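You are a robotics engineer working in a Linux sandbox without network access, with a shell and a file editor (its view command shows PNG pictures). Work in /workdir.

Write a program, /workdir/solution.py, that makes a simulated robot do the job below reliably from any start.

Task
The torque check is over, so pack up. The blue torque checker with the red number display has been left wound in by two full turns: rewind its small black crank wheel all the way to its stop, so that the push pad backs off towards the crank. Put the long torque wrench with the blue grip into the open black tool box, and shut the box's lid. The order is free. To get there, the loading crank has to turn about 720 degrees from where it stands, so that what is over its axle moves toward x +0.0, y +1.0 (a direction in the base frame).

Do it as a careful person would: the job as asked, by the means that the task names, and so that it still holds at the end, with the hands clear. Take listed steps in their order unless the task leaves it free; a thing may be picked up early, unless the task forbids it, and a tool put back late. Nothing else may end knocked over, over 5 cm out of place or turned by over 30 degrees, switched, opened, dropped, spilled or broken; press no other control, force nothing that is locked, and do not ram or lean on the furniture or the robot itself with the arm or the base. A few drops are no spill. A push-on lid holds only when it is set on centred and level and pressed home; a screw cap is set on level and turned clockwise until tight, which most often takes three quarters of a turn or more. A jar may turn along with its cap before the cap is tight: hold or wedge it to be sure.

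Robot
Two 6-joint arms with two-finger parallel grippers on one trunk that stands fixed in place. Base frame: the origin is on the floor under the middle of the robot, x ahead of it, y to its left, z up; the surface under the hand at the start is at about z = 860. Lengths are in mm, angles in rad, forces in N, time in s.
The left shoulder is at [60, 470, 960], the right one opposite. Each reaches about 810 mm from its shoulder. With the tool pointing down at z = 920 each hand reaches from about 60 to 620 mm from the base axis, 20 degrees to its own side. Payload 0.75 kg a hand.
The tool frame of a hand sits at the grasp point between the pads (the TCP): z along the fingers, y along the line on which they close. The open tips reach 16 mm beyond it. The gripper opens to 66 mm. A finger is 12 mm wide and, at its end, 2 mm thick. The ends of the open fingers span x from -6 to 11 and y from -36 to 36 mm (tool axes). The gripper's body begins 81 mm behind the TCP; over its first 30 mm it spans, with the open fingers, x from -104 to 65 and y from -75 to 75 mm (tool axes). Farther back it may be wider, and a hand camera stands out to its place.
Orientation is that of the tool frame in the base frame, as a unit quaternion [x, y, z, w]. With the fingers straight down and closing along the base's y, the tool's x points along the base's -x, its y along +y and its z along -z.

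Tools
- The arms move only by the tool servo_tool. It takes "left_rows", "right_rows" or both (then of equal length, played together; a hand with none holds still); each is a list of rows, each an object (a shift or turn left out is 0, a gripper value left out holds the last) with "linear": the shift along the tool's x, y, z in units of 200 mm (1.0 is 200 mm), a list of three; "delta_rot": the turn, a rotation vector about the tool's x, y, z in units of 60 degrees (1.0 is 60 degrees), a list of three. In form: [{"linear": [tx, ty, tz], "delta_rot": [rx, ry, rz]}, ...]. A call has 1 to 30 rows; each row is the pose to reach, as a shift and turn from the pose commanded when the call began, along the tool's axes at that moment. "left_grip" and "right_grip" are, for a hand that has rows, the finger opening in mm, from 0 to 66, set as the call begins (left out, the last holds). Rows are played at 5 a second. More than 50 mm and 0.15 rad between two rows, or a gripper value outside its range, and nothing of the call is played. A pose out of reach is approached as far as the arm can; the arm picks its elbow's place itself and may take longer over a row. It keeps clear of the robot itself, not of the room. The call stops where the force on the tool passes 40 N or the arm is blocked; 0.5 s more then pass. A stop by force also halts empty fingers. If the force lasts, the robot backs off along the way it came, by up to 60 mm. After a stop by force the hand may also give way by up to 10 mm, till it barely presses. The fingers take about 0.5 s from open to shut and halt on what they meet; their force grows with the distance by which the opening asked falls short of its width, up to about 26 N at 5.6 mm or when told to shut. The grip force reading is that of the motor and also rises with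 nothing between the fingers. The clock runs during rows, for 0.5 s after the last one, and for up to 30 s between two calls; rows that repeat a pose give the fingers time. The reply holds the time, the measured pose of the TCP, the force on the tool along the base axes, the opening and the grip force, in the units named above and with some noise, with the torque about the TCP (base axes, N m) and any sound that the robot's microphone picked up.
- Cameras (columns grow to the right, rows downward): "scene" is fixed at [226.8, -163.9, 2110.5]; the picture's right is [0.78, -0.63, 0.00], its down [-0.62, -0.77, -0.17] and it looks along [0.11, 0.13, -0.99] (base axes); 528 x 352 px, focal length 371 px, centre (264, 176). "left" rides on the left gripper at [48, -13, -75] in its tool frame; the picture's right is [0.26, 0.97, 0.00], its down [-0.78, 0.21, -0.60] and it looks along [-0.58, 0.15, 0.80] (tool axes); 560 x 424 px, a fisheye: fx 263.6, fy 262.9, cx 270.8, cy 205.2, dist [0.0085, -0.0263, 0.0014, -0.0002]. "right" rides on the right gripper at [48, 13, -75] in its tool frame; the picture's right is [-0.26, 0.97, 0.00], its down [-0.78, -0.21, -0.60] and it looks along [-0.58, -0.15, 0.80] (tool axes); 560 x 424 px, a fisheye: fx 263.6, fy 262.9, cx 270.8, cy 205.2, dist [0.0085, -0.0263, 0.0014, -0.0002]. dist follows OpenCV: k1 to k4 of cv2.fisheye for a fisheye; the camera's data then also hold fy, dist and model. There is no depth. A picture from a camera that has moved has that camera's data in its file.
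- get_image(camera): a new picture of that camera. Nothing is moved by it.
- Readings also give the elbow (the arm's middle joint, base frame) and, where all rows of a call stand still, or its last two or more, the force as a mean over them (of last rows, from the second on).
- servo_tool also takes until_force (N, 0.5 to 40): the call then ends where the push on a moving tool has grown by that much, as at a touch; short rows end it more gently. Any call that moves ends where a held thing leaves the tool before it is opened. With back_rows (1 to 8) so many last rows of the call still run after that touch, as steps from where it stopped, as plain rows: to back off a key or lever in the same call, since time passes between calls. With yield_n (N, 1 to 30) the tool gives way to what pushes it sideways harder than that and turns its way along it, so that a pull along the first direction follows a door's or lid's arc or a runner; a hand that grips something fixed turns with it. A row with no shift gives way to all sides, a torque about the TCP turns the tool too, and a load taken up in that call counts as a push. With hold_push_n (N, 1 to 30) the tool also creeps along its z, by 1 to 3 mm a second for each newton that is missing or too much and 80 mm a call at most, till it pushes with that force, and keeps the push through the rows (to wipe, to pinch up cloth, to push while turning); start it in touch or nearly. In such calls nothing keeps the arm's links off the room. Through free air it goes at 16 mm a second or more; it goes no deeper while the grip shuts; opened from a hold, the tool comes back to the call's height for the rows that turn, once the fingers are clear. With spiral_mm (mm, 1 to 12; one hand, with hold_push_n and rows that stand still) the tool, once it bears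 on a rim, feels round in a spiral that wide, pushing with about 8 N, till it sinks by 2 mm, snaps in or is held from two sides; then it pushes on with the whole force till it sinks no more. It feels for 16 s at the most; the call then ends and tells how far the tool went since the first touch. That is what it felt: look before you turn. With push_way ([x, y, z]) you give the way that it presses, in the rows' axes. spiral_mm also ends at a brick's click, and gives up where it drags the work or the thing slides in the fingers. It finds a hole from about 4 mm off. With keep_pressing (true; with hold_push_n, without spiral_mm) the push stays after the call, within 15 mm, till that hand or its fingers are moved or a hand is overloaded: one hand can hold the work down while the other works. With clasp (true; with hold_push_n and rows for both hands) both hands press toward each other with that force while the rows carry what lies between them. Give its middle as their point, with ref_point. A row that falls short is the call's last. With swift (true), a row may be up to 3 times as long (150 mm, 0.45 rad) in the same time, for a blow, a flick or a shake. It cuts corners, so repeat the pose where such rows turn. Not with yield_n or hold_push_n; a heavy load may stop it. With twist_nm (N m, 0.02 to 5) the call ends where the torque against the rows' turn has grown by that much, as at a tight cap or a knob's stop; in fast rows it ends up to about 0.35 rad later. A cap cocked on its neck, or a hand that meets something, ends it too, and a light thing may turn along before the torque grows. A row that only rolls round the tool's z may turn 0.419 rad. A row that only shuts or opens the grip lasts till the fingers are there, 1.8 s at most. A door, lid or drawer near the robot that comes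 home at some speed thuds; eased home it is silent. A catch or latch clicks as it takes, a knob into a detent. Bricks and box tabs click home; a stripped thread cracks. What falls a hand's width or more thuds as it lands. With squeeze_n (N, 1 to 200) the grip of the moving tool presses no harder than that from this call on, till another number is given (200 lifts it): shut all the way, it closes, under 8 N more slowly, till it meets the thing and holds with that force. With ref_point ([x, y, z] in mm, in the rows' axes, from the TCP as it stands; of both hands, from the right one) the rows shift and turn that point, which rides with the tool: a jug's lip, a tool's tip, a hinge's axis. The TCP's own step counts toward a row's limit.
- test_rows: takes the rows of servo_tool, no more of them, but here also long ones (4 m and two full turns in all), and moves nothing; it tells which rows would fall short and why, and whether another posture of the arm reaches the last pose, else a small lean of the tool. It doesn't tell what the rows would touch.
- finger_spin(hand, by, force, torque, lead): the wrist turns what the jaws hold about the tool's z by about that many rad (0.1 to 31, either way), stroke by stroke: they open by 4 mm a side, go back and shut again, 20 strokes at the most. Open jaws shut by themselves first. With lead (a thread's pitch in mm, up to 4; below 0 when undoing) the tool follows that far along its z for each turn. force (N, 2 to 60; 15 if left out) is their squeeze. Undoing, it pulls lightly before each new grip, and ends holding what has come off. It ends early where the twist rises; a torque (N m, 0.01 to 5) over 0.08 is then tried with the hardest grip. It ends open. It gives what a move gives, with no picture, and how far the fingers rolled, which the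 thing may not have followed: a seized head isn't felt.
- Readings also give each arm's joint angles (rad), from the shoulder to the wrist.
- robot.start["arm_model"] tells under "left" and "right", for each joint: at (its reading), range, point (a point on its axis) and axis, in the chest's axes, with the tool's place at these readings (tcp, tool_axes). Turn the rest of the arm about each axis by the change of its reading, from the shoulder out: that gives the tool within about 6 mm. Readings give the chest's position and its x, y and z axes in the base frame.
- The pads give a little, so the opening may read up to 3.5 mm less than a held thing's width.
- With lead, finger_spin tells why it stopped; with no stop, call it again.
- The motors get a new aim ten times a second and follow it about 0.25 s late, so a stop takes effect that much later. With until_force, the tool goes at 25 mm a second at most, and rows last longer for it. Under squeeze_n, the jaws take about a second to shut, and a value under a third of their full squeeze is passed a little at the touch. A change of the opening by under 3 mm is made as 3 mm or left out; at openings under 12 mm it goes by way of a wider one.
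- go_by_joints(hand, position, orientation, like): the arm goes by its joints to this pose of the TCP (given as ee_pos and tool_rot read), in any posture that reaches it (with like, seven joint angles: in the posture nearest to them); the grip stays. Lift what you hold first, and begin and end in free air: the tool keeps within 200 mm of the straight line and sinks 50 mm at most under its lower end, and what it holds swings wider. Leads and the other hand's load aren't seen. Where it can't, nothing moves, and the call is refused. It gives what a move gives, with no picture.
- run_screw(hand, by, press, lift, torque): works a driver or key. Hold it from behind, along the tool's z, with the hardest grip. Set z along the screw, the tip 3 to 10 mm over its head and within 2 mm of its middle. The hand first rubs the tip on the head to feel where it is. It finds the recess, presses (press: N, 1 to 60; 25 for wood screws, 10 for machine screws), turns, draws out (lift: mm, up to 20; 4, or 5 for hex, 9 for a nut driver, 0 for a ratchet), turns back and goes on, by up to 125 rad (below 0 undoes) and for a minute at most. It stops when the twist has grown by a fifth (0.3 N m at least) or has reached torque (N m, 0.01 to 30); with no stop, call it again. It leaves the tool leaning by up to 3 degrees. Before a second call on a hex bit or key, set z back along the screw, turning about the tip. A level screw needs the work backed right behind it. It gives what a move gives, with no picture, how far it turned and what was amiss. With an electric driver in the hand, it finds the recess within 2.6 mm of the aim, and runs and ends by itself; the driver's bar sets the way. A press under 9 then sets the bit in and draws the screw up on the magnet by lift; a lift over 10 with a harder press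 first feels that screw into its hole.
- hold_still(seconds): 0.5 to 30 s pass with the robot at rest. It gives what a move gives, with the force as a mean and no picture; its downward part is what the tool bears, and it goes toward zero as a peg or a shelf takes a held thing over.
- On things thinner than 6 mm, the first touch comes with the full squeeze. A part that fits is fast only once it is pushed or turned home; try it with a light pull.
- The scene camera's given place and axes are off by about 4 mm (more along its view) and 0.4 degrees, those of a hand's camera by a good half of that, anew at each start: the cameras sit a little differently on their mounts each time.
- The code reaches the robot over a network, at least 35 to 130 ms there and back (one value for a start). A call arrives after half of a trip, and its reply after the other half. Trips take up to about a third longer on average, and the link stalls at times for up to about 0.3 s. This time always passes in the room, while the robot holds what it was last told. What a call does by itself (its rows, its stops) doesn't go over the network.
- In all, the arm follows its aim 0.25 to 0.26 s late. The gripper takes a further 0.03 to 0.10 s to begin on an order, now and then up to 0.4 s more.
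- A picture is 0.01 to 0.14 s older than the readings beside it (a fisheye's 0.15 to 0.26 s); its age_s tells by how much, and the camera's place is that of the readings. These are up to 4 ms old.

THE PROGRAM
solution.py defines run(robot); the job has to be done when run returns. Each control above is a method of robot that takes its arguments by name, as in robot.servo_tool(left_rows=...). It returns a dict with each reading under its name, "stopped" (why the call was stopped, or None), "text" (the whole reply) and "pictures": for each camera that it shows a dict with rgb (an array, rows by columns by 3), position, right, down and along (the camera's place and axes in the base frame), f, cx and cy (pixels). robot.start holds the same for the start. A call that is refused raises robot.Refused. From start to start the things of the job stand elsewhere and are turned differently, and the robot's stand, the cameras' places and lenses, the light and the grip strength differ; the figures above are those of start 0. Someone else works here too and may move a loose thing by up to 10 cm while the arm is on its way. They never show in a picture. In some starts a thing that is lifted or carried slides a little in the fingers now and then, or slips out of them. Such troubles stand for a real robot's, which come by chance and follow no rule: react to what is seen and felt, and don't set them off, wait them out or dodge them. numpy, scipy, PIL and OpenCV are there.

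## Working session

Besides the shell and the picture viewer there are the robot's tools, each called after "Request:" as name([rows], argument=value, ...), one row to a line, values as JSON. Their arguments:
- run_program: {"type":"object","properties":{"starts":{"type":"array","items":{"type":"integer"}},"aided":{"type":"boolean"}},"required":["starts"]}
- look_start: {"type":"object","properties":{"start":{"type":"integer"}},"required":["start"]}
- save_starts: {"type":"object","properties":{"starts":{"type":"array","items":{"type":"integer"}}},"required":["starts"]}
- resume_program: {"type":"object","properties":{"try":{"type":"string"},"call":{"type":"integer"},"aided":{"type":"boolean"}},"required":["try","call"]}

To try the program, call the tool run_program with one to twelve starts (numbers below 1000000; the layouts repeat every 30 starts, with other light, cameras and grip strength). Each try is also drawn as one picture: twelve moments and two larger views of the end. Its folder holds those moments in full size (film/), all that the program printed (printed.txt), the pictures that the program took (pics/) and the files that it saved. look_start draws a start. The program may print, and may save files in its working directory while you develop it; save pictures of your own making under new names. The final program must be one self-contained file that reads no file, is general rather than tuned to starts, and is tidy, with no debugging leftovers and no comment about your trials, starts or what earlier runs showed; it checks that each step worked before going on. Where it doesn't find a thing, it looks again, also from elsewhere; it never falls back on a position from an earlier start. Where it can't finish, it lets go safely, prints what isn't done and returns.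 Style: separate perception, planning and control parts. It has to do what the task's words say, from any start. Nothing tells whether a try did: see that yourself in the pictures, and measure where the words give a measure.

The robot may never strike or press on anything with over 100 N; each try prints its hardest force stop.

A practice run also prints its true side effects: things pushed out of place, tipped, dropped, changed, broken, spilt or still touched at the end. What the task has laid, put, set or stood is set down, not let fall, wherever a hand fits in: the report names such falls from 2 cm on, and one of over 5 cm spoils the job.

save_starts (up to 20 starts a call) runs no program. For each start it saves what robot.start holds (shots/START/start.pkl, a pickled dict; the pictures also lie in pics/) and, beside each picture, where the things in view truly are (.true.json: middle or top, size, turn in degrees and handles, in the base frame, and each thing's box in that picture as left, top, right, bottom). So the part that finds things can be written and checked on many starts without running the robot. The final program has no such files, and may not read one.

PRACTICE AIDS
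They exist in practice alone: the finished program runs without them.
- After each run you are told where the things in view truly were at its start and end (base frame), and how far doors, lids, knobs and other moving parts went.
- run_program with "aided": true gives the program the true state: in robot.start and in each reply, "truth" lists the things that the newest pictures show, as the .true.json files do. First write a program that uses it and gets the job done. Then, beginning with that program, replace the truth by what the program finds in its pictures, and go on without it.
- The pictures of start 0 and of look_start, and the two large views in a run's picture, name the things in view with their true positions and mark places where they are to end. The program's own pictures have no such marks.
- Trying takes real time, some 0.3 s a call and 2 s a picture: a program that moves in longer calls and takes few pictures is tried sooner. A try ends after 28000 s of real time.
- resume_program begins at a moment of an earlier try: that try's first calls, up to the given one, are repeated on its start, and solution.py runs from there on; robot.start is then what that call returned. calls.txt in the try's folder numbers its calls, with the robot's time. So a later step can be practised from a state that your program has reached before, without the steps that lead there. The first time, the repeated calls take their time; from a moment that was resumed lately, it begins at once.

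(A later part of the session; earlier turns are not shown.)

```bash
cd /workdir && cat src/g_arm.py && cat dev/dbg.py
```

```text
# ======================================================================================
# Control
# ======================================================================================

class Arm:
    """Drives one arm. The soft joints trail their command, so each command leads by that lag."""
    LAG = np.array([0.004, 0.016, 0.010, 0.006, 0.006, 0.005])
    ROWS_PER_CALL = 30
    STRETCHED = 1.0

    def __init__(self, robot, side):
        self.robot, self.side = robot, side
        self.kin = Kinematics(robot.start["arm_model"][side], np.array(robot.start["chest position"]))
        self.reading = robot.start
        self.home = self.commanded = self.pose
        self.sense = np.zeros(6)
        self.bias = np.array([0, -0.006, 0, 0, 0, 0])
        self.clicks = 0

    @property
    def pose(self):
        rotation = Rotation.from_quat(self.reading[self.side + "_tool_rot"]).as_matrix()
        return frame(self.reading[self.side + "_ee_pos"], rotation)

    @property
    def joints(self):
        return self.kin.joints(self.pose)

    @property
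    def opening(self):
        return self.reading[self.side + "_opening"]

    def short_of(self, goal):
        return goal[:3, 3] - self.pose[:3, 3]

    def _play(self, commands, **options):
        """Sends commanded poses as rows. Returns False if the robot stopped the move."""
        for first in range(0, len(commands), self.ROWS_PER_CALL):
            part = commands[first:first + self.ROWS_PER_CALL]
            rows = [{"linear": (step[:3, 3] / 200).tolist(),
                     "delta_rot": (rotation_vector(step[:3, :3]) / rad(60)).tolist()}
                    for step in np.linalg.inv(self.commanded) @ np.array(part)]
            self.reading = self.robot.servo_tool(**{self.side + "_rows": rows}, **options)
            self.clicks += "click" in self.reading["text"]
            self.commanded = part[-1]
            if self.reading["stopped"]:
                self.commanded, self.sense = self.pose, np.zeros(6)
                return False
        return True

    def attempt(self, poses):
        """Takes the tool through the poses, one row each. Returns False if the robot stopped it."""
        before, commands = self.joints, [self.commanded]
        for q in self.kin.joints(np.array(poses)):
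            self.sense = np.clip(self.sense + (q - before) / 0.004, -1, 1)
            before = q
            command = self.kin.pose(q + self.LAG * self.sense + self.bias)
            commands += list(pose_line(commands[-1], command, 45, 0.14))
        return self._play(commands[1:])

    def follow(self, poses):
        """Takes the tool through free air. At long reach friction alone reads as a force, so it goes on after a stop."""
        poses, stalls = np.array(poses), 0
        while True:
            before = self.pose
            if self.attempt(poses):
                return
            stalls += np.linalg.norm(self.short_of(before)) < 3
            by_friction = "force" in self.reading["stopped"] and self.kin.elbow_bend(self.joints) < self.STRETCHED
            if stalls > 3 or not by_friction:
                raise Trouble(f"the {self.side} arm was stopped: {self.reading['stopped']}")
            poses = self.rest_of(poses)

    def rest_of(self, poses):
        """The poses of a way that still lie ahead of the arm."""
        nearest = np.argmin(np.abs((self.kin.joints(poses) - self.joints) * SWAY).sum(1))
        return poses[min(nearest + 1, len(poses) - 1):]

    def back_out(self, way):
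        """Goes back along a way, from as far as the tool has got."""
        self.follow(self.rest_of(way[::-1]))

    def move(self, goal, step=20):
        self.follow(pose_line(self.pose, goal, step))

    def settle(self, goal, step=20, within=3):
        """Moves straight to a goal in free air and corrects what the joints fall short."""
        for _ in range(3):
            if np.linalg.norm(self.short_of(goal)) < within:
                break
            self.move(goal, step)
            if np.linalg.norm(self.short_of(goal)) > 20:
                raise Trouble(f"the {self.side} arm is held back")
            self.bias = np.clip(self.bias + 0.6 * (self.kin.joints(goal) - self.joints), -0.04, 0.04)

    def travel(self, goal, hand, solids):
        """Goes to a goal by a way that keeps clear of the solids."""
        self.follow(self.kin.pose(plan_route(self.kin, self.joints, self.kin.joints(goal), hand, solids)))
        self.settle(goal, within=7)

    def touch_down(self, start, reach):
        """Lowers the tool from `start` in small steps until it stops following, and lets it rest there."""
        for depth in np.arange(4, reach + 1, 4):
            goal, before = shifted(start, -depth * Z), self.pose
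            if self.attempt([goal]) and self.short_of(before)[2] < 1.7 and self.short_of(goal)[2] < -3:
                break
        self.relax()

    def relax(self):
        """Stops pressing: commands the pose that the tool has."""
        self.sense = np.zeros(6)
        self.attempt([self.pose])

    def grip(self, opening, squeeze=200):
        self._play([self.commanded] * 4, **{self.side + "_grip": opening, "squeeze_n": squeeze})


# ---------------- development logging (not part of the final program) ----------------
import sys, traceback
np.set_printoptions(precision=1,suppress=True,linewidth=250)
_LOG=open('log.txt','w')
_print=print
def log(*a): _print(*a,file=_LOG,flush=True)
KNOWN={}; NCALL=[0]
def _note(rep):
    t=rep.get('truth')
    if t:
        if isinstance(t,dict): t=t.get('things',t)
        KNOWN.update({x['name']:x for x in t})
def _state(arm):
    if not KNOWN: return ''
    w=KNOWN.get('torque wrench'); b=KNOWN.get('tool box'); l=KNOWN.get('tool box lid'); c=KNOWN.get('loading crank')
    s=''
    if w: s+=' W%s %.0f/%.0f'%([int(v) for v in w['centre']],w['yaw'],w['tilt'])
    if b: s+=' B%s %.0f L%.1f'%([int(v) for v in b['centre'][:2]],b['yaw'],l['now'] if l else -1)
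    if c and arm.side=='left' and np.linalg.norm(arm.pose[:3,3]-c['pivot'])<150: s=' C%.1f peg%s'%(720-c['now'],carry(np.linalg.inv(arm.pose),np.array(c['handles'],float))[0])
    return s
_p=Arm._play
def _play(self,commands,**o):
    r=_p(self,commands,**o); _note(self.reading); R=self.reading
    st=[f.name for f in traceback.extract_stack()[:-1] if f.name not in('run','_run','_run_module_as_main','is_done','carry_out','work','attempt','follow','<module>','_run_code','_run_module_code','run_path','main')][-3:]
    ex=[l for l in R['text'].split('\n') if not l.startswith(('left','right','chest','time_s','stops so far'))]
    log('%.0f'%R['time_s'],self.side[0],'>'.join(st),len(commands),self.pose[:3,3],'o%.1f'%self.opening,'F',np.array(R[self.side+'_force']).round().astype(int),'e%.2f'%self.kin.elbow_bend(self.joints),_state(self),*[e[:90] for e in ex])
    return r
Arm._play=_play
_LAST=[None]
_bf=best_fit
def best_fit(*a):
    f=_bf(*a); _LAST.append(f); return f
def _wrap(name):
    fn=globals()[name]
    def g(*a,**k):
        if name=='plan_pick' and traceback.extract_stack()[-2].name=='plan_sliding': return fn(*a,**k)
        del _LAST[:]; r=fn(*a,**k); fits=['w%.0f q%.2f %s'%(f.weight,f.quality,'' if f.values is None or name.startswith('find') else np.array2string(f.values,precision=2)) for f in _LAST]
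        d=r
        if isinstance(r,(Box,Wrench,Checker)): d='%s %.1f %s'%(r.pose[:3,3],np.degrees(heading(r.pose)),'lid %.0f'%np.degrees(r.lid) if isinstance(r,Box) else '')
        elif name=='sight_crank' and r: d='%s a%.0f true %s'%(r[0].pose[:3,3],np.degrees(r[1]),KNOWN.get('loading crank',{}).get('pivot'))
        elif name in('plan_pick','plan_cranking') and r[1]: d='%.0f %s z%s x%s'%(r[0],r[1],np.array2string(r[2][:3,2],precision=2),r[2][:3,0])
        elif name=='plan_sliding': d='%.0f %s'%(r[0],r[1] and (r[1],r[2][0][:3,3],r[2][0][:3,2],r[2][1]))
        elif name.startswith('plan') and r[1]: d='%.0f %s %s z%s'%(r[0],r[1],r[2][[0,-1],:3,3].round().tolist(),r[2][0,:3,2])
        log('  #',name,d,*fits); return r
    globals()[name]=g
for _n in 'find_box find_checker find_wrench sight_crank sight_lying_wrench held_wrench_slide plan_pick plan_sliding plan_tipping plan_pressing plan_cranking'.split(): _wrap(_n)
def print(*a): _print(*a); log('!!',*a)
_run=run
def run(robot):
    _note(robot.start); _run(robot)
```

```bash
cd /workdir && cat src/a_geometry.py src/b_things.py src/c_perception.py
```

```text
"""Packs up a torque checking bench: wrench into the tool box, lid shut, crank wound back.

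Lengths are in mm and angles in rad, in the robot's base frame. Poses are 4x4 matrices.
"""
from dataclasses import dataclass, replace

import cv2
import numpy as np
from scipy.spatial.transform import Rotation

rad = np.radians
X, Y, Z = np.eye(3)


class Trouble(Exception):
    """A step did not work."""


# ======================================================================================
# Geometry
# ======================================================================================

def unit(v):
    v = np.asarray(v, float)
    return v / np.maximum(np.linalg.norm(v, axis=-1, keepdims=True), 1e-9)


def wrap(angle):
    return (angle + np.pi) % (2 * np.pi) - np.pi


def frame(position=(0, 0, 0), rotation=np.eye(3)):
    """Pose(s) from position(s) and rotation matrix(es)."""
    position, rotation = np.asarray(position, float), np.asarray(rotation, float)
    pose = np.zeros(np.broadcast_shapes(position.shape[:-1], rotation.shape[:-2]) + (4, 4))
    pose[..., :3, :3], pose[..., :3, 3], pose[..., 3, 3] = rotation, position, 1
    return pose


def spin(vector):
    """Rotation matrix(es) of rotation vector(s)."""
    vector = np.asarray(vector, float)
    return Rotation.from_rotvec(vector.reshape(-1, 3)).as_matrix().reshape(vector.shape + (3,))


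def turn(axis, angle):
    """Rotation matrix(es) about one axis."""
    return spin(np.multiply.outer(angle, axis))


def rotation_vector(rotation):
    return Rotation.from_matrix(rotation).as_rotvec()


def carry(pose, points):
    """Points (..., n, 3) given in the frame(s) `pose`, in the parent frame."""
    return points @ np.swapaxes(pose[..., :3, :3], -1, -2) + pose[..., None, :3, 3]


def shifted(pose, offset):
    return frame(pose[..., :3, 3] + offset, pose[..., :3, :3])


def flat_pose(x, y, z, yaw):
    return frame(np.stack(np.broadcast_arrays(x, y, z), -1), turn(Z, yaw))


def heading(pose):
    return np.arctan2(pose[..., 1, 0], pose[..., 0, 0])


def pose_line(start, end, step, step_turn=0.08):
    """Evenly spaced poses after `start`, up to and including `end`."""
    shift = end[:3, 3] - start[:3, 3]
    swing = rotation_vector(end[:3, :3] @ start[:3, :3].T)
    count = int(max(1, np.ceil(np.linalg.norm(shift) / step), np.ceil(np.linalg.norm(swing) / step_turn)))
    part = np.arange(1, count + 1)[:, None] / count
    return frame(start[:3, 3] + part * shift, spin(part * swing) @ start[:3, :3])


def pose_way(corners, step, step_turn=0.08):
    """Closely spaced poses through the corners, from the first to the last."""
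    legs = [pose_line(start, end, step, step_turn) for start, end in zip(corners, corners[1:])]
    return np.concatenate([corners[:1], *legs])


def lattice(*axes):
    """All combinations of the values on the axes, one per row."""
    return np.stack(np.meshgrid(*axes, indexing="ij"), -1).reshape(-1, len(axes))


POINTING_DOWN = np.column_stack([-X, Y, -Z])
# ======================================================================================
# The things of the job: their shapes and where they stand
# ======================================================================================

BENCH = 860.0


def blocks(pose, *extents):
    """Solid blocks given by their (x0, x1, y0, y1, z0, z1) in a frame, as (pose, half size) pairs."""
    spans = np.array(extents, float).reshape(-1, 3, 2)
    return [(pose @ frame(span.mean(1)), (span[:, 1] - span[:, 0]) / 2) for span in spans]


@dataclass(frozen=True)
class Box:
    """The tool box. Its frame lies on the bench under its middle, y pointing at the hinge.

    The lid's frame lies on the hinge; the shut lid reaches out along -y and rises along z.
    """
    pose: np.ndarray
    lid: float

    HALF_LENGTH, HALF_WIDTH, RIM, FLOOR = 198.0, 102.0, 123.0, 4.0
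    FLOOR_HALF_LENGTH, FLOOR_HALF_WIDTH = 188.5, 92.5
    HINGE = np.array([0.0, 106.0, 124.0])
    LID_FRONT, LID_TOP = -209.0, 52.0
    WIDE_OPEN, FALLS_FROM, ON_CATCH = rad([105, 70, 2.2])
    BODY_SOLIDS = 5

    @property
    def is_open(self):
        return self.lid > self.ON_CATCH

    def lid_pose(self, angle=None):
        return self.pose @ frame(self.HINGE, turn(-X, self.lid if angle is None else angle))

    def solids(self):
        a, b, h, front, top = self.HALF_LENGTH, self.HALF_WIDTH, self.RIM, self.LID_FRONT, self.LID_TOP
        body = blocks(self.pose, (-a - 3, a + 3, -b - 5, -b + 3, 0, h), (-a - 3, a + 3, b - 3, b + 3, 0, h),
                      (-a - 3, -a + 3, -b, b, 0, h), (a - 3, a + 3, -b, b, 0, h), (-a, a, -b, b, 0, self.FLOOR))
        lid = blocks(self.lid_pose(), (-a, a, front, 0, top - 4, top), (-a, a, front - 4, front + 3, -6, top - 6),
                     (-a - 3, -a + 3, front, 0, 0, top), (a - 3, a + 3, front, 0, 0, top),
                     (-a, a, -6, 0, 0, top), (-80, 80, -122, -92, top, top + 35))
        return body + lid

    def holds(self, points):
        """Tells for each point whether it lies within the walls."""
        return (np.abs(carry(np.linalg.inv(self.pose), points)[..., :2]) < (self.HALF_LENGTH, self.HALF_WIDTH)).all(-1)


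@dataclass(frozen=True)
class Wrench:
    """The torque wrench. Its frame lies in its middle, x pointing at the blue grip."""
    pose: np.ndarray

    HALF_LENGTH, RADIUS, SHAFT_RADIUS, GRIP_FROM, HEAD_TO = 166.0, 13.0, 8.0, 57.0, -138.0
    BALANCE = 11.0

    def ends(self):
        return carry(self.pose, np.outer([-1, 1], X) * self.HALF_LENGTH)

    def solids(self):
        a, r = self.HALF_LENGTH, self.RADIUS
        return blocks(self.pose, (-a, a, -r, r, -r, r))


@dataclass(frozen=True)
class Checker:
    """The torque checker. Its frame lies on the crank's axle, x pointing along it into the checker.

    The crank's angle counts from the peg being on top, in the sense that winds the pad back.
    """
    pose: np.ndarray

    THROW, PEG_RADIUS, PEG_SPAN = 35.0, 8.0, (-68.0, -16.0)
    WHEEL_RADIUS, WHEEL_SPAN = 43.4, (-16.0, -5.3)
    PLATE = (39.0, 234.0, -116.0, 375.0, -53.0, -16.7)
    BEARING = (49.0, 77.5, -24.7, 24.7, -16.7, 13.0)
    ANVIL = (126.0, 149.4, -24.7, 24.7, -16.7, 13.0)
    DISPLAY = (175.0, 240.0, 55.0, 285.0, -25.0, 95.0)
    RAILS, RAIL_RADIUS = ((83.4, -6.0), (129.6, -6.0)), 3.1
    AXLE_HEIGHT = 55.0

    @classmethod
    def peg(cls, angle, x):
        """Point(s) on the peg's axis, in the checker's frame."""
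        return np.stack(np.broadcast_arrays(x, cls.THROW * np.sin(angle), cls.THROW * np.cos(angle)), -1)

    def solids(self, with_crank=True):
        r = self.WHEEL_RADIUS
        crank = [(self.PEG_SPAN[0], 55, -r, r, -r, r)] if with_crank else []
        return blocks(self.pose, self.PLATE, (49, 160, -45, 345, -25, 25), self.DISPLAY, *crank)

    def surroundings(self):
        """The walls and cabinets behind and beside it."""
        return blocks(self.pose, (275, 2000, -2000, 2000, -500, 2000), (-2000, 2000, 520, 2000, -500, 2000))


BENCH_SOLIDS = blocks(np.eye(4), (-2000, 2000, -2000, 2000, 0, BENCH))


def solids_of(*things):
    """The solids of those things whose place is known."""
    return [solid for thing in things if thing is not None for solid in thing.solids()]


def moved(before, after):
    """Tells whether two sightings of a thing differ by more than the cameras' errors."""
    return (np.linalg.norm(after.pose[:3, 3] - before.pose[:3, 3]) > 10
            or abs(wrap(heading(after.pose) - heading(before.pose))) > rad(4))
# ======================================================================================
# Perception: outlines of the things are fitted to the edges in the pictures
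# ======================================================================================

COOL, BLUE, LIGHT = range(3)
MARK = np.dtype([("at", "f4", 3), ("along", "f4", 3), ("out", "f4", 3), ("faces", "f4", (2, 3)),
                 ("radius", "f4"), ("depth", "f4"), ("shade", "i4"), ("weight", "f4")])


def marks(at, along, out, shade, weight=1.0, faces=0, radius=0, depth=25):
    """Places on an outline where a shade is stronger inside than outside (weaker if weight < 0).

    The outline runs `radius` beside `at`, on the side `out`, and the inside is at least `depth` wide.
    Where the normals of two `faces` are given, it is an outline only while just one of them is seen.
    """
    made = np.zeros(len(at), MARK)
    for name, value in zip(MARK.names, (at, along, out, faces, radius, depth, shade, weight)):
        made[name] = value
    return made


def edge(start, end, out, shade, count, **options):
    start, end = np.array(start, float), np.array(end, float)
    part = (np.arange(count)[:, None] + 0.5) / count
    return marks(start + part * (end - start), unit(end - start), out, shade, **options)


def rod(start, end, radius, shade, count, **options):
    side = np.cross(Z, np.subtract(end, start))
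    return np.concatenate([edge(start, end, way * side, shade, count, radius=radius, depth=radius, **options)
                           for way in (-1, 1)])


def rod_end(middle, radius, facing, shade, count, with_face=True, **options):
    """The round edge at an end of a rod that lies along x; the shade may or may not cover the end's face."""
    radial = turn(X, np.arange(count) * 2 * np.pi / count) @ Z
    faces = np.stack([radial, np.broadcast_to(facing * X if with_face else -Z, radial.shape)], 1)
    return marks(middle + radius * radial, np.cross(X, radial), facing * X + with_face * radial, shade,
                 faces=faces, **options)


def block_outline(extent, shade, spacing, rounding=0.0, **options):
    low, high = np.reshape(extent, (3, 2)).T + np.array([[rounding], [-rounding]])
    made = []
    for axis, first, second in lattice(range(3), (-1, 1), (-1, 1)):
        faces = np.eye(3)[[axis - 1, axis - 2]] * [[first], [second]]
        start = np.where(faces.sum(0) > 0, high, low)
        length = high[axis] - low[axis]
        made.append(edge(start, start + length * np.eye(3)[axis], faces.sum(0), shade, int(np.ceil(length / spacing)),
                         faces=faces, radius=rounding, **options))
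    return np.concatenate(made)


def patch_outline(middle, half_a, half_b, shade, counts, **options):
    """The border of a flat rectangle."""
    return np.concatenate([edge(middle + way * out - along, middle + way * out + along, way * out, shade, count, **options)
                           for along, out, count in ((half_a, half_b, counts[0]), (half_b, half_a, counts[1]))
                           for way in (-1, 1)])


def crosses(eye, points, solids, spheres):
    """Tells for each point whether a solid or a sphere lies between it and the eye."""
    rays, hit = points - eye, np.zeros(len(points), bool)
    for pose, half in solids:
        start, ray = (eye - pose[:3, 3]) @ pose[:3, :3], rays @ pose[:3, :3] + 1e-9
        near, far = np.sort([(-half - start) / ray, (half - start) / ray], axis=0)
        hit |= np.maximum(near.max(1), 0) < np.minimum(far.min(1), 1)
    offsets = spheres[:, :3] - eye
    part = np.clip(rays @ offsets.T / (rays ** 2).sum(1)[:, None], 0, 1)
    return hit | (np.linalg.norm(part[..., None] * rays[:, None] - offsets, axis=-1) < spheres[:, 3]).any(1)


class View:
    """A picture with its camera, and the spheres that cover the robot's own parts in front of it."""
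    FISHEYE_CIRCLE = 1.03

    def __init__(self, picture, robot_spheres):
        self.picture, self.robot_spheres = picture, robot_spheres
        self.pose = frame(picture["position"], np.column_stack([picture[k] for k in ("right", "down", "along")]))
        self.fisheye = picture.get("model") == "fisheye"
        self.reaches, self.sharpness = ((14, 9, 6, 4, 2.5), 2) if self.fisheye else ((4, 3, 2, 1.5), 1.2)
        rgb = picture["rgb"].astype(np.float32)
        rgb *= 170 / max(np.percentile(rgb.mean(2), 85), 90)
        cool = rgb[..., 2] - rgb[..., 0]
        self.shades = np.stack([cool / 22, np.clip(cool - 4, 0, 50) / 10, np.sqrt(rgb.mean(2)) / 0.9])
        self.blurred = {}

    def pixels(self, points):
        """Columns and rows of points in the camera's frame."""
        x, y, z = np.moveaxis(points, -1, 0)
        camera = self.picture
        if self.fisheye:
            off_axis = np.hypot(x, y) + 1e-6
            angle = np.arctan2(off_axis, z)
            scale = angle * np.polyval([*camera["dist"][::-1], 1], angle ** 2) / off_axis
        else:
            scale = 1 / np.maximum(z, 1)
        return camera["cx"] + camera["f"] * scale * x, camera["cy"] + camera.get("fy", camera["f"]) * scale * y

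    def shows(self, column, row):
        height, width = self.shades.shape[1:]
        inside = (column > 1) & (column < width - 2) & (row > 1) & (row < height - 2)
        if self.fisheye:
            inside &= np.hypot(column - self.picture["cx"], row - self.picture["cy"]) < self.FISHEYE_CIRCLE * self.picture["f"]
        return inside

    def sample(self, shade, column, row, blur):
        if blur not in self.blurred:
            self.blurred[blur] = np.vstack([cv2.GaussianBlur(layer, (0, 0), blur) for layer in self.shades])
        return cv2.remap(self.blurred[blur], np.float32(column), np.float32(row + shade * self.shades.shape[1]),
                         cv2.INTER_LINEAR)

    def look_up(self, layer, points):
        """A layer's values at points in the base frame; 0 outside the picture."""
        column, row = self.pixels(carry(np.linalg.inv(self.pose), points))
        shown = self.shows(column, row)
        return layer[np.int32(row * shown + 0.5), np.int32(column * shown + 0.5)] * shown

    def flanks(self, poses, outline, reach):
        """The pixels `reach` inside and outside each mark for each pose, and the weights of the marks in view."""
        seen = np.float32(np.linalg.inv(self.pose) @ poses)
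        axes = np.swapaxes(seen[:, :3, :3], 1, 2)
        rays = outline["at"] + (axes @ seen[:, :3, 3:])[:, None, :, 0]
        across = unit(np.cross(outline["along"], rays)).astype(np.float32)
        across *= np.where(np.einsum("nmi,mi->nm", across, outline["out"]) < 0, -1, 1)[..., None]
        step = np.linalg.norm(rays, axis=-1) * np.float32(reach / self.picture["f"])
        inside, outside = (np.array(self.pixels((rays + across * (outline["radius"] + offset)[..., None]) @ axes))
                           for offset in (-np.minimum(step, outline["depth"]), step))
        counts = np.einsum("nmi,mki->nmk", rays, outline["faces"]).prod(-1) <= 0
        return inside, outside, counts * self.shows(*inside) * self.shows(*outside) * np.abs(outline["weight"])

    def agreement(self, poses, outline, reach):
        """For each pose and mark: the contrast found within `reach` pixels (-1 to 1), and the mark's weight."""
        *flanks, weight = self.flanks(poses, outline, reach)
        inside, outside = (self.sample(outline["shade"], *pixels, max(0.6, reach / 2.5)) for pixels in flanks)
        contrast = (inside - outside) * np.sign(outline["weight"])
        return contrast / (np.abs(contrast) + 1), weight

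    def misses(self, poses, outline, reach):
        """For each pose, by how many pixels the marks miss the edges that lie within `reach` at the first pose."""
        inside, outside, weight = self.flanks(poses, outline, 1)
        at, normal = (inside + outside) / 2, unit((outside - inside)[:, 0].T).T
        offsets = np.arange(-reach, reach + 0.1, 0.25)
        before, after = (self.sample(outline["shade"], *(at[:, :1] + normal[:, None] * (offsets[:, None] + side)), 0.6)
                         for side in (-0.8, 0.8))
        contrast = (before - after) * np.sign(outline["weight"])
        found = offsets[contrast.argmax(0)]
        clear = (weight[0] > 0) & (contrast.max(0) > 0.4) & (np.abs(found) < reach)
        return (np.einsum("inm,im->nm", at - at[:, :1], normal) - found)[:, clear]

    def unhidden(self, pose, outline, solids):
        """The marks that neither the solids nor the robot hide."""
        eye, points = self.pose[:3, 3], carry(pose, outline["at"])
        points = points + unit(eye - points) * (14 + 1.5 * outline["radius"][:, None])
        return outline[~crosses(eye, points, solids, self.robot_spheres)]


@dataclass(frozen=True)
class Fit:
    """Fitted values, the weight of the marks in view, and how well these agree with the picture."""
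    values: np.ndarray
    weight: float
    quality: float

    @property
    def merit(self):
        return self.weight * (self.quality - 0.15)


def tally(view, poses, outlines, reach):
    """For each guess, its summed agreement and the summed weight; `poses` holds all guesses for each outline."""
    total = np.zeros((2, len(poses[0])))
    for part_poses, outline in zip(poses, outlines):
        if len(outline):
            contrast, weight = view.agreement(part_poses, outline, reach)
            total += (contrast * weight).sum(1), weight.sum(1)
    return total


def likely_guesses(view, model, guesses, spacing, count):
    """The best of many rough guesses, which lie `spacing` apart, and no two of them alike."""
    if not len(guesses):
        return []
    outlines = [outline[::2] for outline in model.outlines]
    score = np.concatenate([tally(view, model.poses(some), outlines, view.reaches[0])[0]
                            for some in np.array_split(guesses, 1 + len(guesses) // 2000)])
    best = []
    for _ in range(count):
        best.append(guesses[np.argmax(score)])
        score[(np.abs(guesses - best[-1]) <= 2.5 * np.array(spacing)).all(1)] = -np.inf
    return best


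def visible_outlines(view, model, values):
    solids = model.solids(values)
    return [view.unhidden(pose, outline, solids) for pose, outline in zip(model.poses(values), model.outlines)]


def rated(view, model, values):
    score, weight = tally(view, model.poses(values[None]), visible_outlines(view, model, values), view.sharpness)[:, 0]
    return Fit(values, weight, score / max(weight, 1))


def close_in(view, model, guess, spread):
    """Improves a guess by drawing ever closer samples around the best ones so far."""
    rng = np.random.default_rng(0)
    mean, scatter, free = guess, np.diag(spread ** 2), np.count_nonzero(spread)
    for reach in view.reaches:
        outlines = visible_outlines(view, model, mean)
        for _ in range(2 + free // 2):
            samples = rng.multivariate_normal(mean, scatter, 40 * free, method="eigh")
            score = tally(view, model.poses(samples), outlines, reach)[0]
            score -= 0.15 * (((samples - guess) / np.maximum(spread, 1e-9)) ** 2).sum(1)
            best = samples[np.argsort(-score)[:5 * free]]
            scatter = 0.3 * scatter + 0.7 * (best - mean).T @ (best - mean) / len(best)
            mean = best.mean(0)
    return mean


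def snap(view, model, guess, spread, start):
    """Draws the outlines on to the nearest edges by robust least squares, with the guess as a prior."""
    nudges = np.vstack([np.zeros(len(guess)), 0.01 * np.eye(len(guess))])
    change = (start - guess) / np.maximum(spread, 1e-9)
    for reach in np.repeat(view.reaches[1:], 3):
        parts = zip(model.poses(guess + (change + nudges) * spread), visible_outlines(view, model, guess + change * spread))
        miss = np.hstack([np.empty((len(nudges), 0))]
                         + [view.misses(poses, outline, reach) for poses, outline in parts if len(outline)])
        slope = (miss[1:] - miss[0]) / 0.01
        weighted = slope / (1 + (3 * miss[0] / reach) ** 2)
        change -= np.linalg.solve(weighted @ slope.T + np.eye(len(guess)), weighted @ miss[0] + change)
    return guess + change * spread


def best_fit(view, model, guesses, spread):
    """Fits the model from each guess, whose values may be off by about `spread`, and returns the best fit."""
    fits, spread = [], np.array(spread, float)
    for guess in np.array(guesses, float):
        fits.append(rated(view, model, snap(view, model, guess, spread, close_in(view, model, guess, spread))))
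    return max(fits, key=lambda fit: fit.merit, default=Fit(None, 0.0, 0.0))
```

```bash
cd /workdir && cat src/cc_models.py src/cd_finders.py
```

```text
class OpenBoxModel:
    """Values: x, y, heading, lid angle."""
    LEAST_WEIGHT = 60

    def __init__(self):
        a, b, front, rounding = Box.HALF_LENGTH, Box.HALF_WIDTH, Box.LID_FRONT, 12
        walls = block_outline((-a, a, -b, b, 0, Box.RIM), COOL, 28)
        walls["at"] *= np.where(walls["at"][:, 2:] < 1, (0.985, 0.94, 1), 1)
        body = [walls[(walls["at"][:, 1] < b) | (walls["at"][:, 2] < Box.RIM)],
                patch_outline(Box.FLOOR * Z, Box.FLOOR_HALF_LENGTH * X, Box.FLOOR_HALF_WIDTH * Y, LIGHT, (14, 8))]
        top = block_outline((-a, a, front, 0, -rounding, Box.LID_TOP), COOL, 28, rounding)
        lid = [top[(top["at"][:, 2] > 1) & (top["at"][:, 1] < -rounding - 1)]]
        for way in (-1, 1):
            latch = way * 113
            body.append(rod((latch - 20, -b - 4, 119), (latch + 20, -b - 4, 119), 3, LIGHT, 2))
            lid.append(patch_outline(np.array([latch, front - 1, 5.5]), 20 * X, 17.5 * Z, LIGHT, (3, 3), weight=1.5, depth=16))
            lid.append(edge((way * a, -10, 0), (way * a, front + 10, 0), (way, 0, -1), COOL, 7, faces=(way * X, -Z)))
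        self.outlines = [np.concatenate(body), np.concatenate(lid)]

    @staticmethod
    def thing(values):
        x, y, yaw, lid = np.moveaxis(values, -1, 0)
        return Box(flat_pose(x, y, BENCH, yaw), np.clip(lid, Box.FALLS_FROM - 0.2, Box.WIDE_OPEN + 0.05))

    def poses(self, values):
        box = self.thing(values)
        return box.pose, box.lid_pose()

    def solids(self, values):
        return self.thing(values).solids()


class ShutBoxModel:
    """Values: x, y, heading. Lid and body show as one block, which looks the same from both sides."""
    LEAST_WEIGHT = 35

    def __init__(self):
        a, b, top = Box.HALF_LENGTH, Box.HALF_WIDTH, Box.RIM + Box.LID_TOP
        block = block_outline((-a, a, -b, b, 0, top), COOL, 20, rounding=12)
        block["at"] *= np.where(block["at"][:, 2:] < 13, (0.985, 0.94, 1), 1)
        handle = patch_outline((top + 5) * Z, 85 * X, 13 * Y, LIGHT, (10, 3), weight=-1, depth=3)
        self.outlines = [np.concatenate([block[block["along"][:, 2] == 0], handle])]

    @staticmethod
    def thing(values):
        x, y, yaw = np.moveaxis(values, -1, 0)
        return Box(flat_pose(x, y, BENCH, yaw), Box.ON_CATCH)

    def poses(self, values):
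        return [self.thing(values).pose]

    def solids(self, values):
        return []


class WrenchModel:
    """Values: x, y, z, heading and pitch in the frame `base`.

    Chrome is cooler than the bench and lighter than the box. Its flanks mirror the ground, so it looks slim.
    """

    def __init__(self, chrome, around=(), base=np.eye(4)):
        self.around, self.base = list(around), base
        end, grip, head, radius = Wrench.HALF_LENGTH - 2, Wrench.GRIP_FROM, Wrench.HEAD_TO, Wrench.RADIUS - 0.5
        shaft, side = (Wrench.SHAFT_RADIUS - 1, 13) if chrome == COOL else (3.5, 9)
        self.outlines = [np.concatenate([
            rod(grip * X, end * X, radius, BLUE, 10), rod(head * X, grip * X, shaft, chrome, 16),
            rod_end(end * X, radius, 1, BLUE, 12, False), rod_end(grip * X, radius, -1, BLUE, 24, False),
            patch_outline((head - 13, 0, side), side * X, side * Y, chrome, (3, 3), depth=side)])]

    def thing(self, values):
        return Wrench(self.base @ frame(values[..., :3], turn(Z, values[..., 3]) @ turn(Y, values[..., 4])))

    def poses(self, values):
        return [self.thing(values).pose]

    def solids(self, values):
        return self.around


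class CheckerModel:
    """Values: x, y, z, heading."""

    def __init__(self, around):
        self.around = list(around)
        face, back = Checker.WHEEL_SPAN
        outline = [block_outline(Checker.PLATE, COOL, 14)]
        for x, facing, shade in ((face, -1, LIGHT), (back, 1, LIGHT), (back, 1, BLUE)):
            outline.append(rod_end(x * X, Checker.WHEEL_RADIUS, facing, shade, 48, weight=-1.2, depth=8))
        for front, rear, _, half, _, top in (Checker.BEARING, Checker.ANVIL):
            outline.append(patch_outline((front + rear) / 2 * X + top * Z, (rear - front) / 2 * X, half * Y, BLUE, (4, 6),
                                         weight=-1, depth=14))
        outline += [rod((x, 40, z), (x, 280, z), Checker.RAIL_RADIUS, BLUE, 10, weight=-1) for x, z in Checker.RAILS]
        self.outlines = [np.concatenate(outline)]

    @staticmethod
    def thing(values):
        return Checker(flat_pose(*np.moveaxis(values, -1, 0)))

    def poses(self, values):
        return [self.thing(values).pose]

    def solids(self, values):
        wheel = [(*Checker.WHEEL_SPAN, -y, y, -z, z) for y, z in ((38, 18), (30, 30), (18, 38))]
        return self.around + blocks(self.thing(values).pose, Checker.BEARING, Checker.ANVIL, Checker.DISPLAY, *wheel)


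class Askew:
    """A model as a hand's camera sees it, with three more values: the hand is turned otherwise than it reads."""

    def __init__(self, model, tool):
        self.model, self.outlines, self.pivot = model, model.outlines, tool[:3, 3]

    def skew(self, values):
        return frame(self.pivot, spin(values[..., -3:])) @ frame(-self.pivot)

    def poses(self, values):
        return [self.skew(values) @ pose for pose in self.model.poses(values[..., :-3])]

    def solids(self, values):
        return [(self.skew(values) @ pose, half) for pose, half in self.model.solids(values[:-3])]


# ---- finding things with the scene camera ----------------------------------------------

BENCH_X, BENCH_Y = (200, 760), (-700, 700)


def bench_guesses(view, layer, probes, suits, step, step_turn):
    """The places and headings (x, y, heading) on the bench where a layer's values at the probe points suit."""
    cells, guesses = lattice(np.arange(*BENCH_X, step), np.arange(*BENCH_Y, step), [0]), []
    for yaw in np.arange(0, 2 * np.pi, step_turn):
        values = view.look_up(layer, cells[:, None] + probes @ turn(Z, yaw).T)
        guesses.append(cells[suits(values)] + yaw * Z)
    return np.vstack(guesses)


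def grey_layer(view):
    return (view.shades[COOL] > -1.5) & (view.shades[COOL] < 0.8)


def find_box(view, last=None):
    """The box, open or shut, or None. `last` gives guesses too, and tells on which side a shut box is hinged."""
    opened, shut, step, step_turn = OpenBoxModel(), ShutBoxModel(), 18, rad(7.5)
    probes = lattice((-130, 0, 130), (-50, 50), [BENCH + 80])
    places = bench_guesses(view, grey_layer(view), probes, lambda grey: grey.mean(1) > 0.8, step, step_turn)
    open_guesses = likely_guesses(view, opened, np.insert(places, 3, Box.WIDE_OPEN, 1), (step, step, step_turn, 1), 4)
    shut_guesses = []
    if last is not None:
        place = (*last.pose[:2, 3], heading(last.pose))
        open_guesses += [(*place, lid) for lid in rad([105, 88, 70])]
        shut_guesses, places = [place], places[np.cos(places[:, 2] - place[2]) > 0]
    shut_guesses += likely_guesses(view, shut, places, (step, step, step_turn), 4)
    model, fit = opened, best_fit(view, opened, open_guesses, (12, 12, 0.08, 0.1))
    shut_fit = best_fit(view, shut, shut_guesses, (12, 12, 0.08))
    if fit.weight < opened.LEAST_WEIGHT or shut_fit.quality > 1.15 * fit.quality:
        model, fit = shut, shut_fit
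    return model.thing(fit.values) if fit.quality > 0.38 and fit.weight >= model.LEAST_WEIGHT else None


def find_checker(view, around):
    model, step, step_turn, height = CheckerModel(around), 14, rad(6), BENCH + Checker.AXLE_HEIGHT
    probes = lattice((60, 190), (-90, -45, 45, 90), [height + Checker.PLATE[-1]])
    places = bench_guesses(view, view.shades[BLUE] > 1, probes, lambda blue: blue.mean(1) > 0.3, step, step_turn)
    guesses = likely_guesses(view, model, np.insert(places, 2, height, 1), (step, step, 1, step_turn), 6)
    fit = best_fit(view, model, guesses, (10, 10, 0, 0.06))
    return model.thing(fit.values) if fit.quality > 0.3 else None


def find_wrench(view, box, around, last=None):
    """The wrench lying on the bench or in the box, or None. A hand may hide its grip, so `last` gives guesses too."""
    step, step_turn, height = 7, rad(6), BENCH + Wrench.RADIUS
    on_grip, beside_grip = [(90, 0), (140, 0)], [(90, -32), (90, 32), (140, -32), (140, 32), (35, 0), (195, 0)]
    places = bench_guesses(view, view.shades[BLUE], np.insert(on_grip + beside_grip, 2, height, 1),
                           lambda blue: blue[:, :2].max(1) > 2 * blue[:, 2:].max(1) + 0.6, step, step_turn)
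    if last is not None:
        slid = carry(last.pose, lattice(*[np.arange(-105, 106, step)] * 2, [0]))
        places = np.vstack([places, np.insert(slid[:, :2], 2, heading(last.pose), 1)])
    guesses = np.insert(places, [2, 3], (height, 0), 1)
    inside, fits = box.holds(carry(flat_pose(*guesses[:, :4].T), np.outer(np.linspace(-130, 130, 5), X))), []
    for chrome, some in ((COOL, guesses[~inside.any(1)]), (LIGHT, guesses[inside.all(1)] + (0, 0, box.FLOOR, 0, 0))):
        model = WrenchModel(chrome, around + box.solids())
        fits.append(best_fit(view, model, likely_guesses(view, model, some, (step, step, 1, step_turn, 1), 5),
                             (8, 8, 0, 0.08, 0)))
    fit = max(fits, key=lambda fit: fit.merit)
    return model.thing(fit.values) if fit.quality > 0.35 and fit.weight > 25 else None


def find_clutter(view, known):
    """Blocks around the small grey things on the bench that are none of the known solids."""
    step, height = 6, 66
    xs, ys = np.arange(*BENCH_X, step), np.arange(*BENCH_Y, step)
    cells = lattice(xs, ys, [BENCH + height / 2])
    grown = [(pose, half + 14) for pose, half in known]
    grey = view.look_up(grey_layer(view), cells) & ~crosses(view.pose[:3, 3], cells, grown, view.robot_spheres)
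    grey = cv2.morphologyEx(np.uint8(grey).reshape(len(xs), len(ys)), cv2.MORPH_OPEN, np.ones((5, 5)))
    clutter = []
    for border in cv2.findContours(grey, cv2.RETR_EXTERNAL, cv2.CHAIN_APPROX_SIMPLE)[0]:
        middle, size, degrees = cv2.minAreaRect(np.float32(border[:, 0, ::-1] * step + (xs[0], ys[0])))
        if max(size) < 220:
            x, y = np.divide(size, 2)
            clutter += blocks(flat_pose(*middle, BENCH, rad(degrees)), (-x, x, -y, y, 0, height))
    return clutter


def free_slides(view, wrench):
    """The shifts by which the lying wrench can slide over bare wood."""
    red, green, blue = np.moveaxis(cv2.blur(view.picture["rgb"], (2, 2)).astype(float), -1, 0)
    wood = (blue < 0.8 * red) & (green > 0.45 * (red + blue))
    size = np.array([Wrench.HALF_LENGTH, Wrench.RADIUS]) + 6
    footprint = lattice(np.linspace(-size[0], size[0], 30), np.linspace(-size[1], size[1], 4), [0])
    distance, bearing = lattice((45, 90), rad(np.arange(0, 360, 30))).T
    shifts = distance[:, None] * (turn(Z, bearing) @ X)
    swept = footprint + np.multiply.outer(np.linspace(0.1, 1, 10), shifts)[:, :, None]
    free = view.look_up(wood, carry(wrench.pose, swept)) | (np.abs(swept[..., :2]) < size + 3).all(-1)
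    return shifts[(~free).sum((0, 2)) <= 3] @ wrench.pose[:3, :3].T


# ---- close looks with a hand's camera --------------------------------------------------

def sight_crank(view, tool, checker, around):
    """The checker where the arm's readings would have it, and its crank's angle; or None."""
    model, errors = Askew(CheckerModel(around), tool), rad(np.arange(-15, 16, 3))
    guesses, ray = [], unit(checker.pose[:3, 3] - view.pose[:3, 3])
    for farther in (-14, 0, 14):
        turned = lattice(*(checker.pose[:3, 3] + farther * ray)[:, None], [heading(checker.pose)], errors, errors, errors)
        guesses += likely_guesses(view, model, turned, (1, 1, 1, 1, *[rad(3)] * 3), 2)
    fit = best_fit(view, model, guesses, (8, 8, 8, 0, 0.04, 0.04, 0.04))
    if fit.quality < 0.4:
        return None
    return CheckerModel.thing(fit.values[:-3]), peg_angle(view, model.poses(fit.values)[0])


def peg_angle(view, pose):
    """The crank's angle at which the picture shows the strongest streaks along the chrome peg."""
    angles = rad(np.arange(-180, 180, 2))
    axes = carry(pose, Checker.peg(angles[:, None], np.linspace(*Checker.PEG_SPAN, 16)[1:-1]))
    across = unit(np.cross(axes - view.pose[:3, 3], pose[:3, 0]))
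    offsets = np.linspace(-1.25, 1.25, 21) * Checker.PEG_RADIUS
    profiles = view.look_up(view.shades[LIGHT], axes + np.multiply.outer(offsets, across)).mean(-1)
    streaks = np.abs(np.diff(profiles, axis=0)).sum(0)
    return angles[np.argmax(sum(np.roll(streaks, k) for k in range(-2, 3)))]


def sight_lying_wrench(view, wrench, chrome):
    """The wrench moved sideways and turned to where the arm's readings would have it, or None."""
    model, offsets, turns = WrenchModel(chrome, base=wrench.pose), np.arange(-36, 37, 6), rad(np.arange(-12, 13, 3))
    guesses = likely_guesses(view, model, lattice(offsets, offsets, [0], turns, turns[1::3]), (6, 6, 1, rad(3), 1), 4)
    fit = best_fit(view, model, guesses, (8, 8, 0, 0.05, 0.06))
    near = fit.quality > 0.3 and fit.weight > 25 and np.abs(fit.values[:2]).max() < 32
    return model.thing(fit.values * (0, 1, 0, 1, 0)) if near else None


def held_wrench_slide(view, wrench, around):
    """How far along its shaft the carried wrench is from where it is expected; 0 if that can't be seen."""
    model = WrenchModel(LIGHT, around, wrench.pose)
    guesses = lattice(np.arange(-48, 49, 4), np.arange(-24, 25, 4), [0], rad(np.arange(-10, 11, 2)), [0])
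    fit = best_fit(view, model, likely_guesses(view, model, guesses, (4, 4, 1, rad(2), 1), 3), (6, 6, 0, 0.03, 0))
    return fit.values[0] if fit.quality > 0.35 and fit.weight > 20 else 0.0
```

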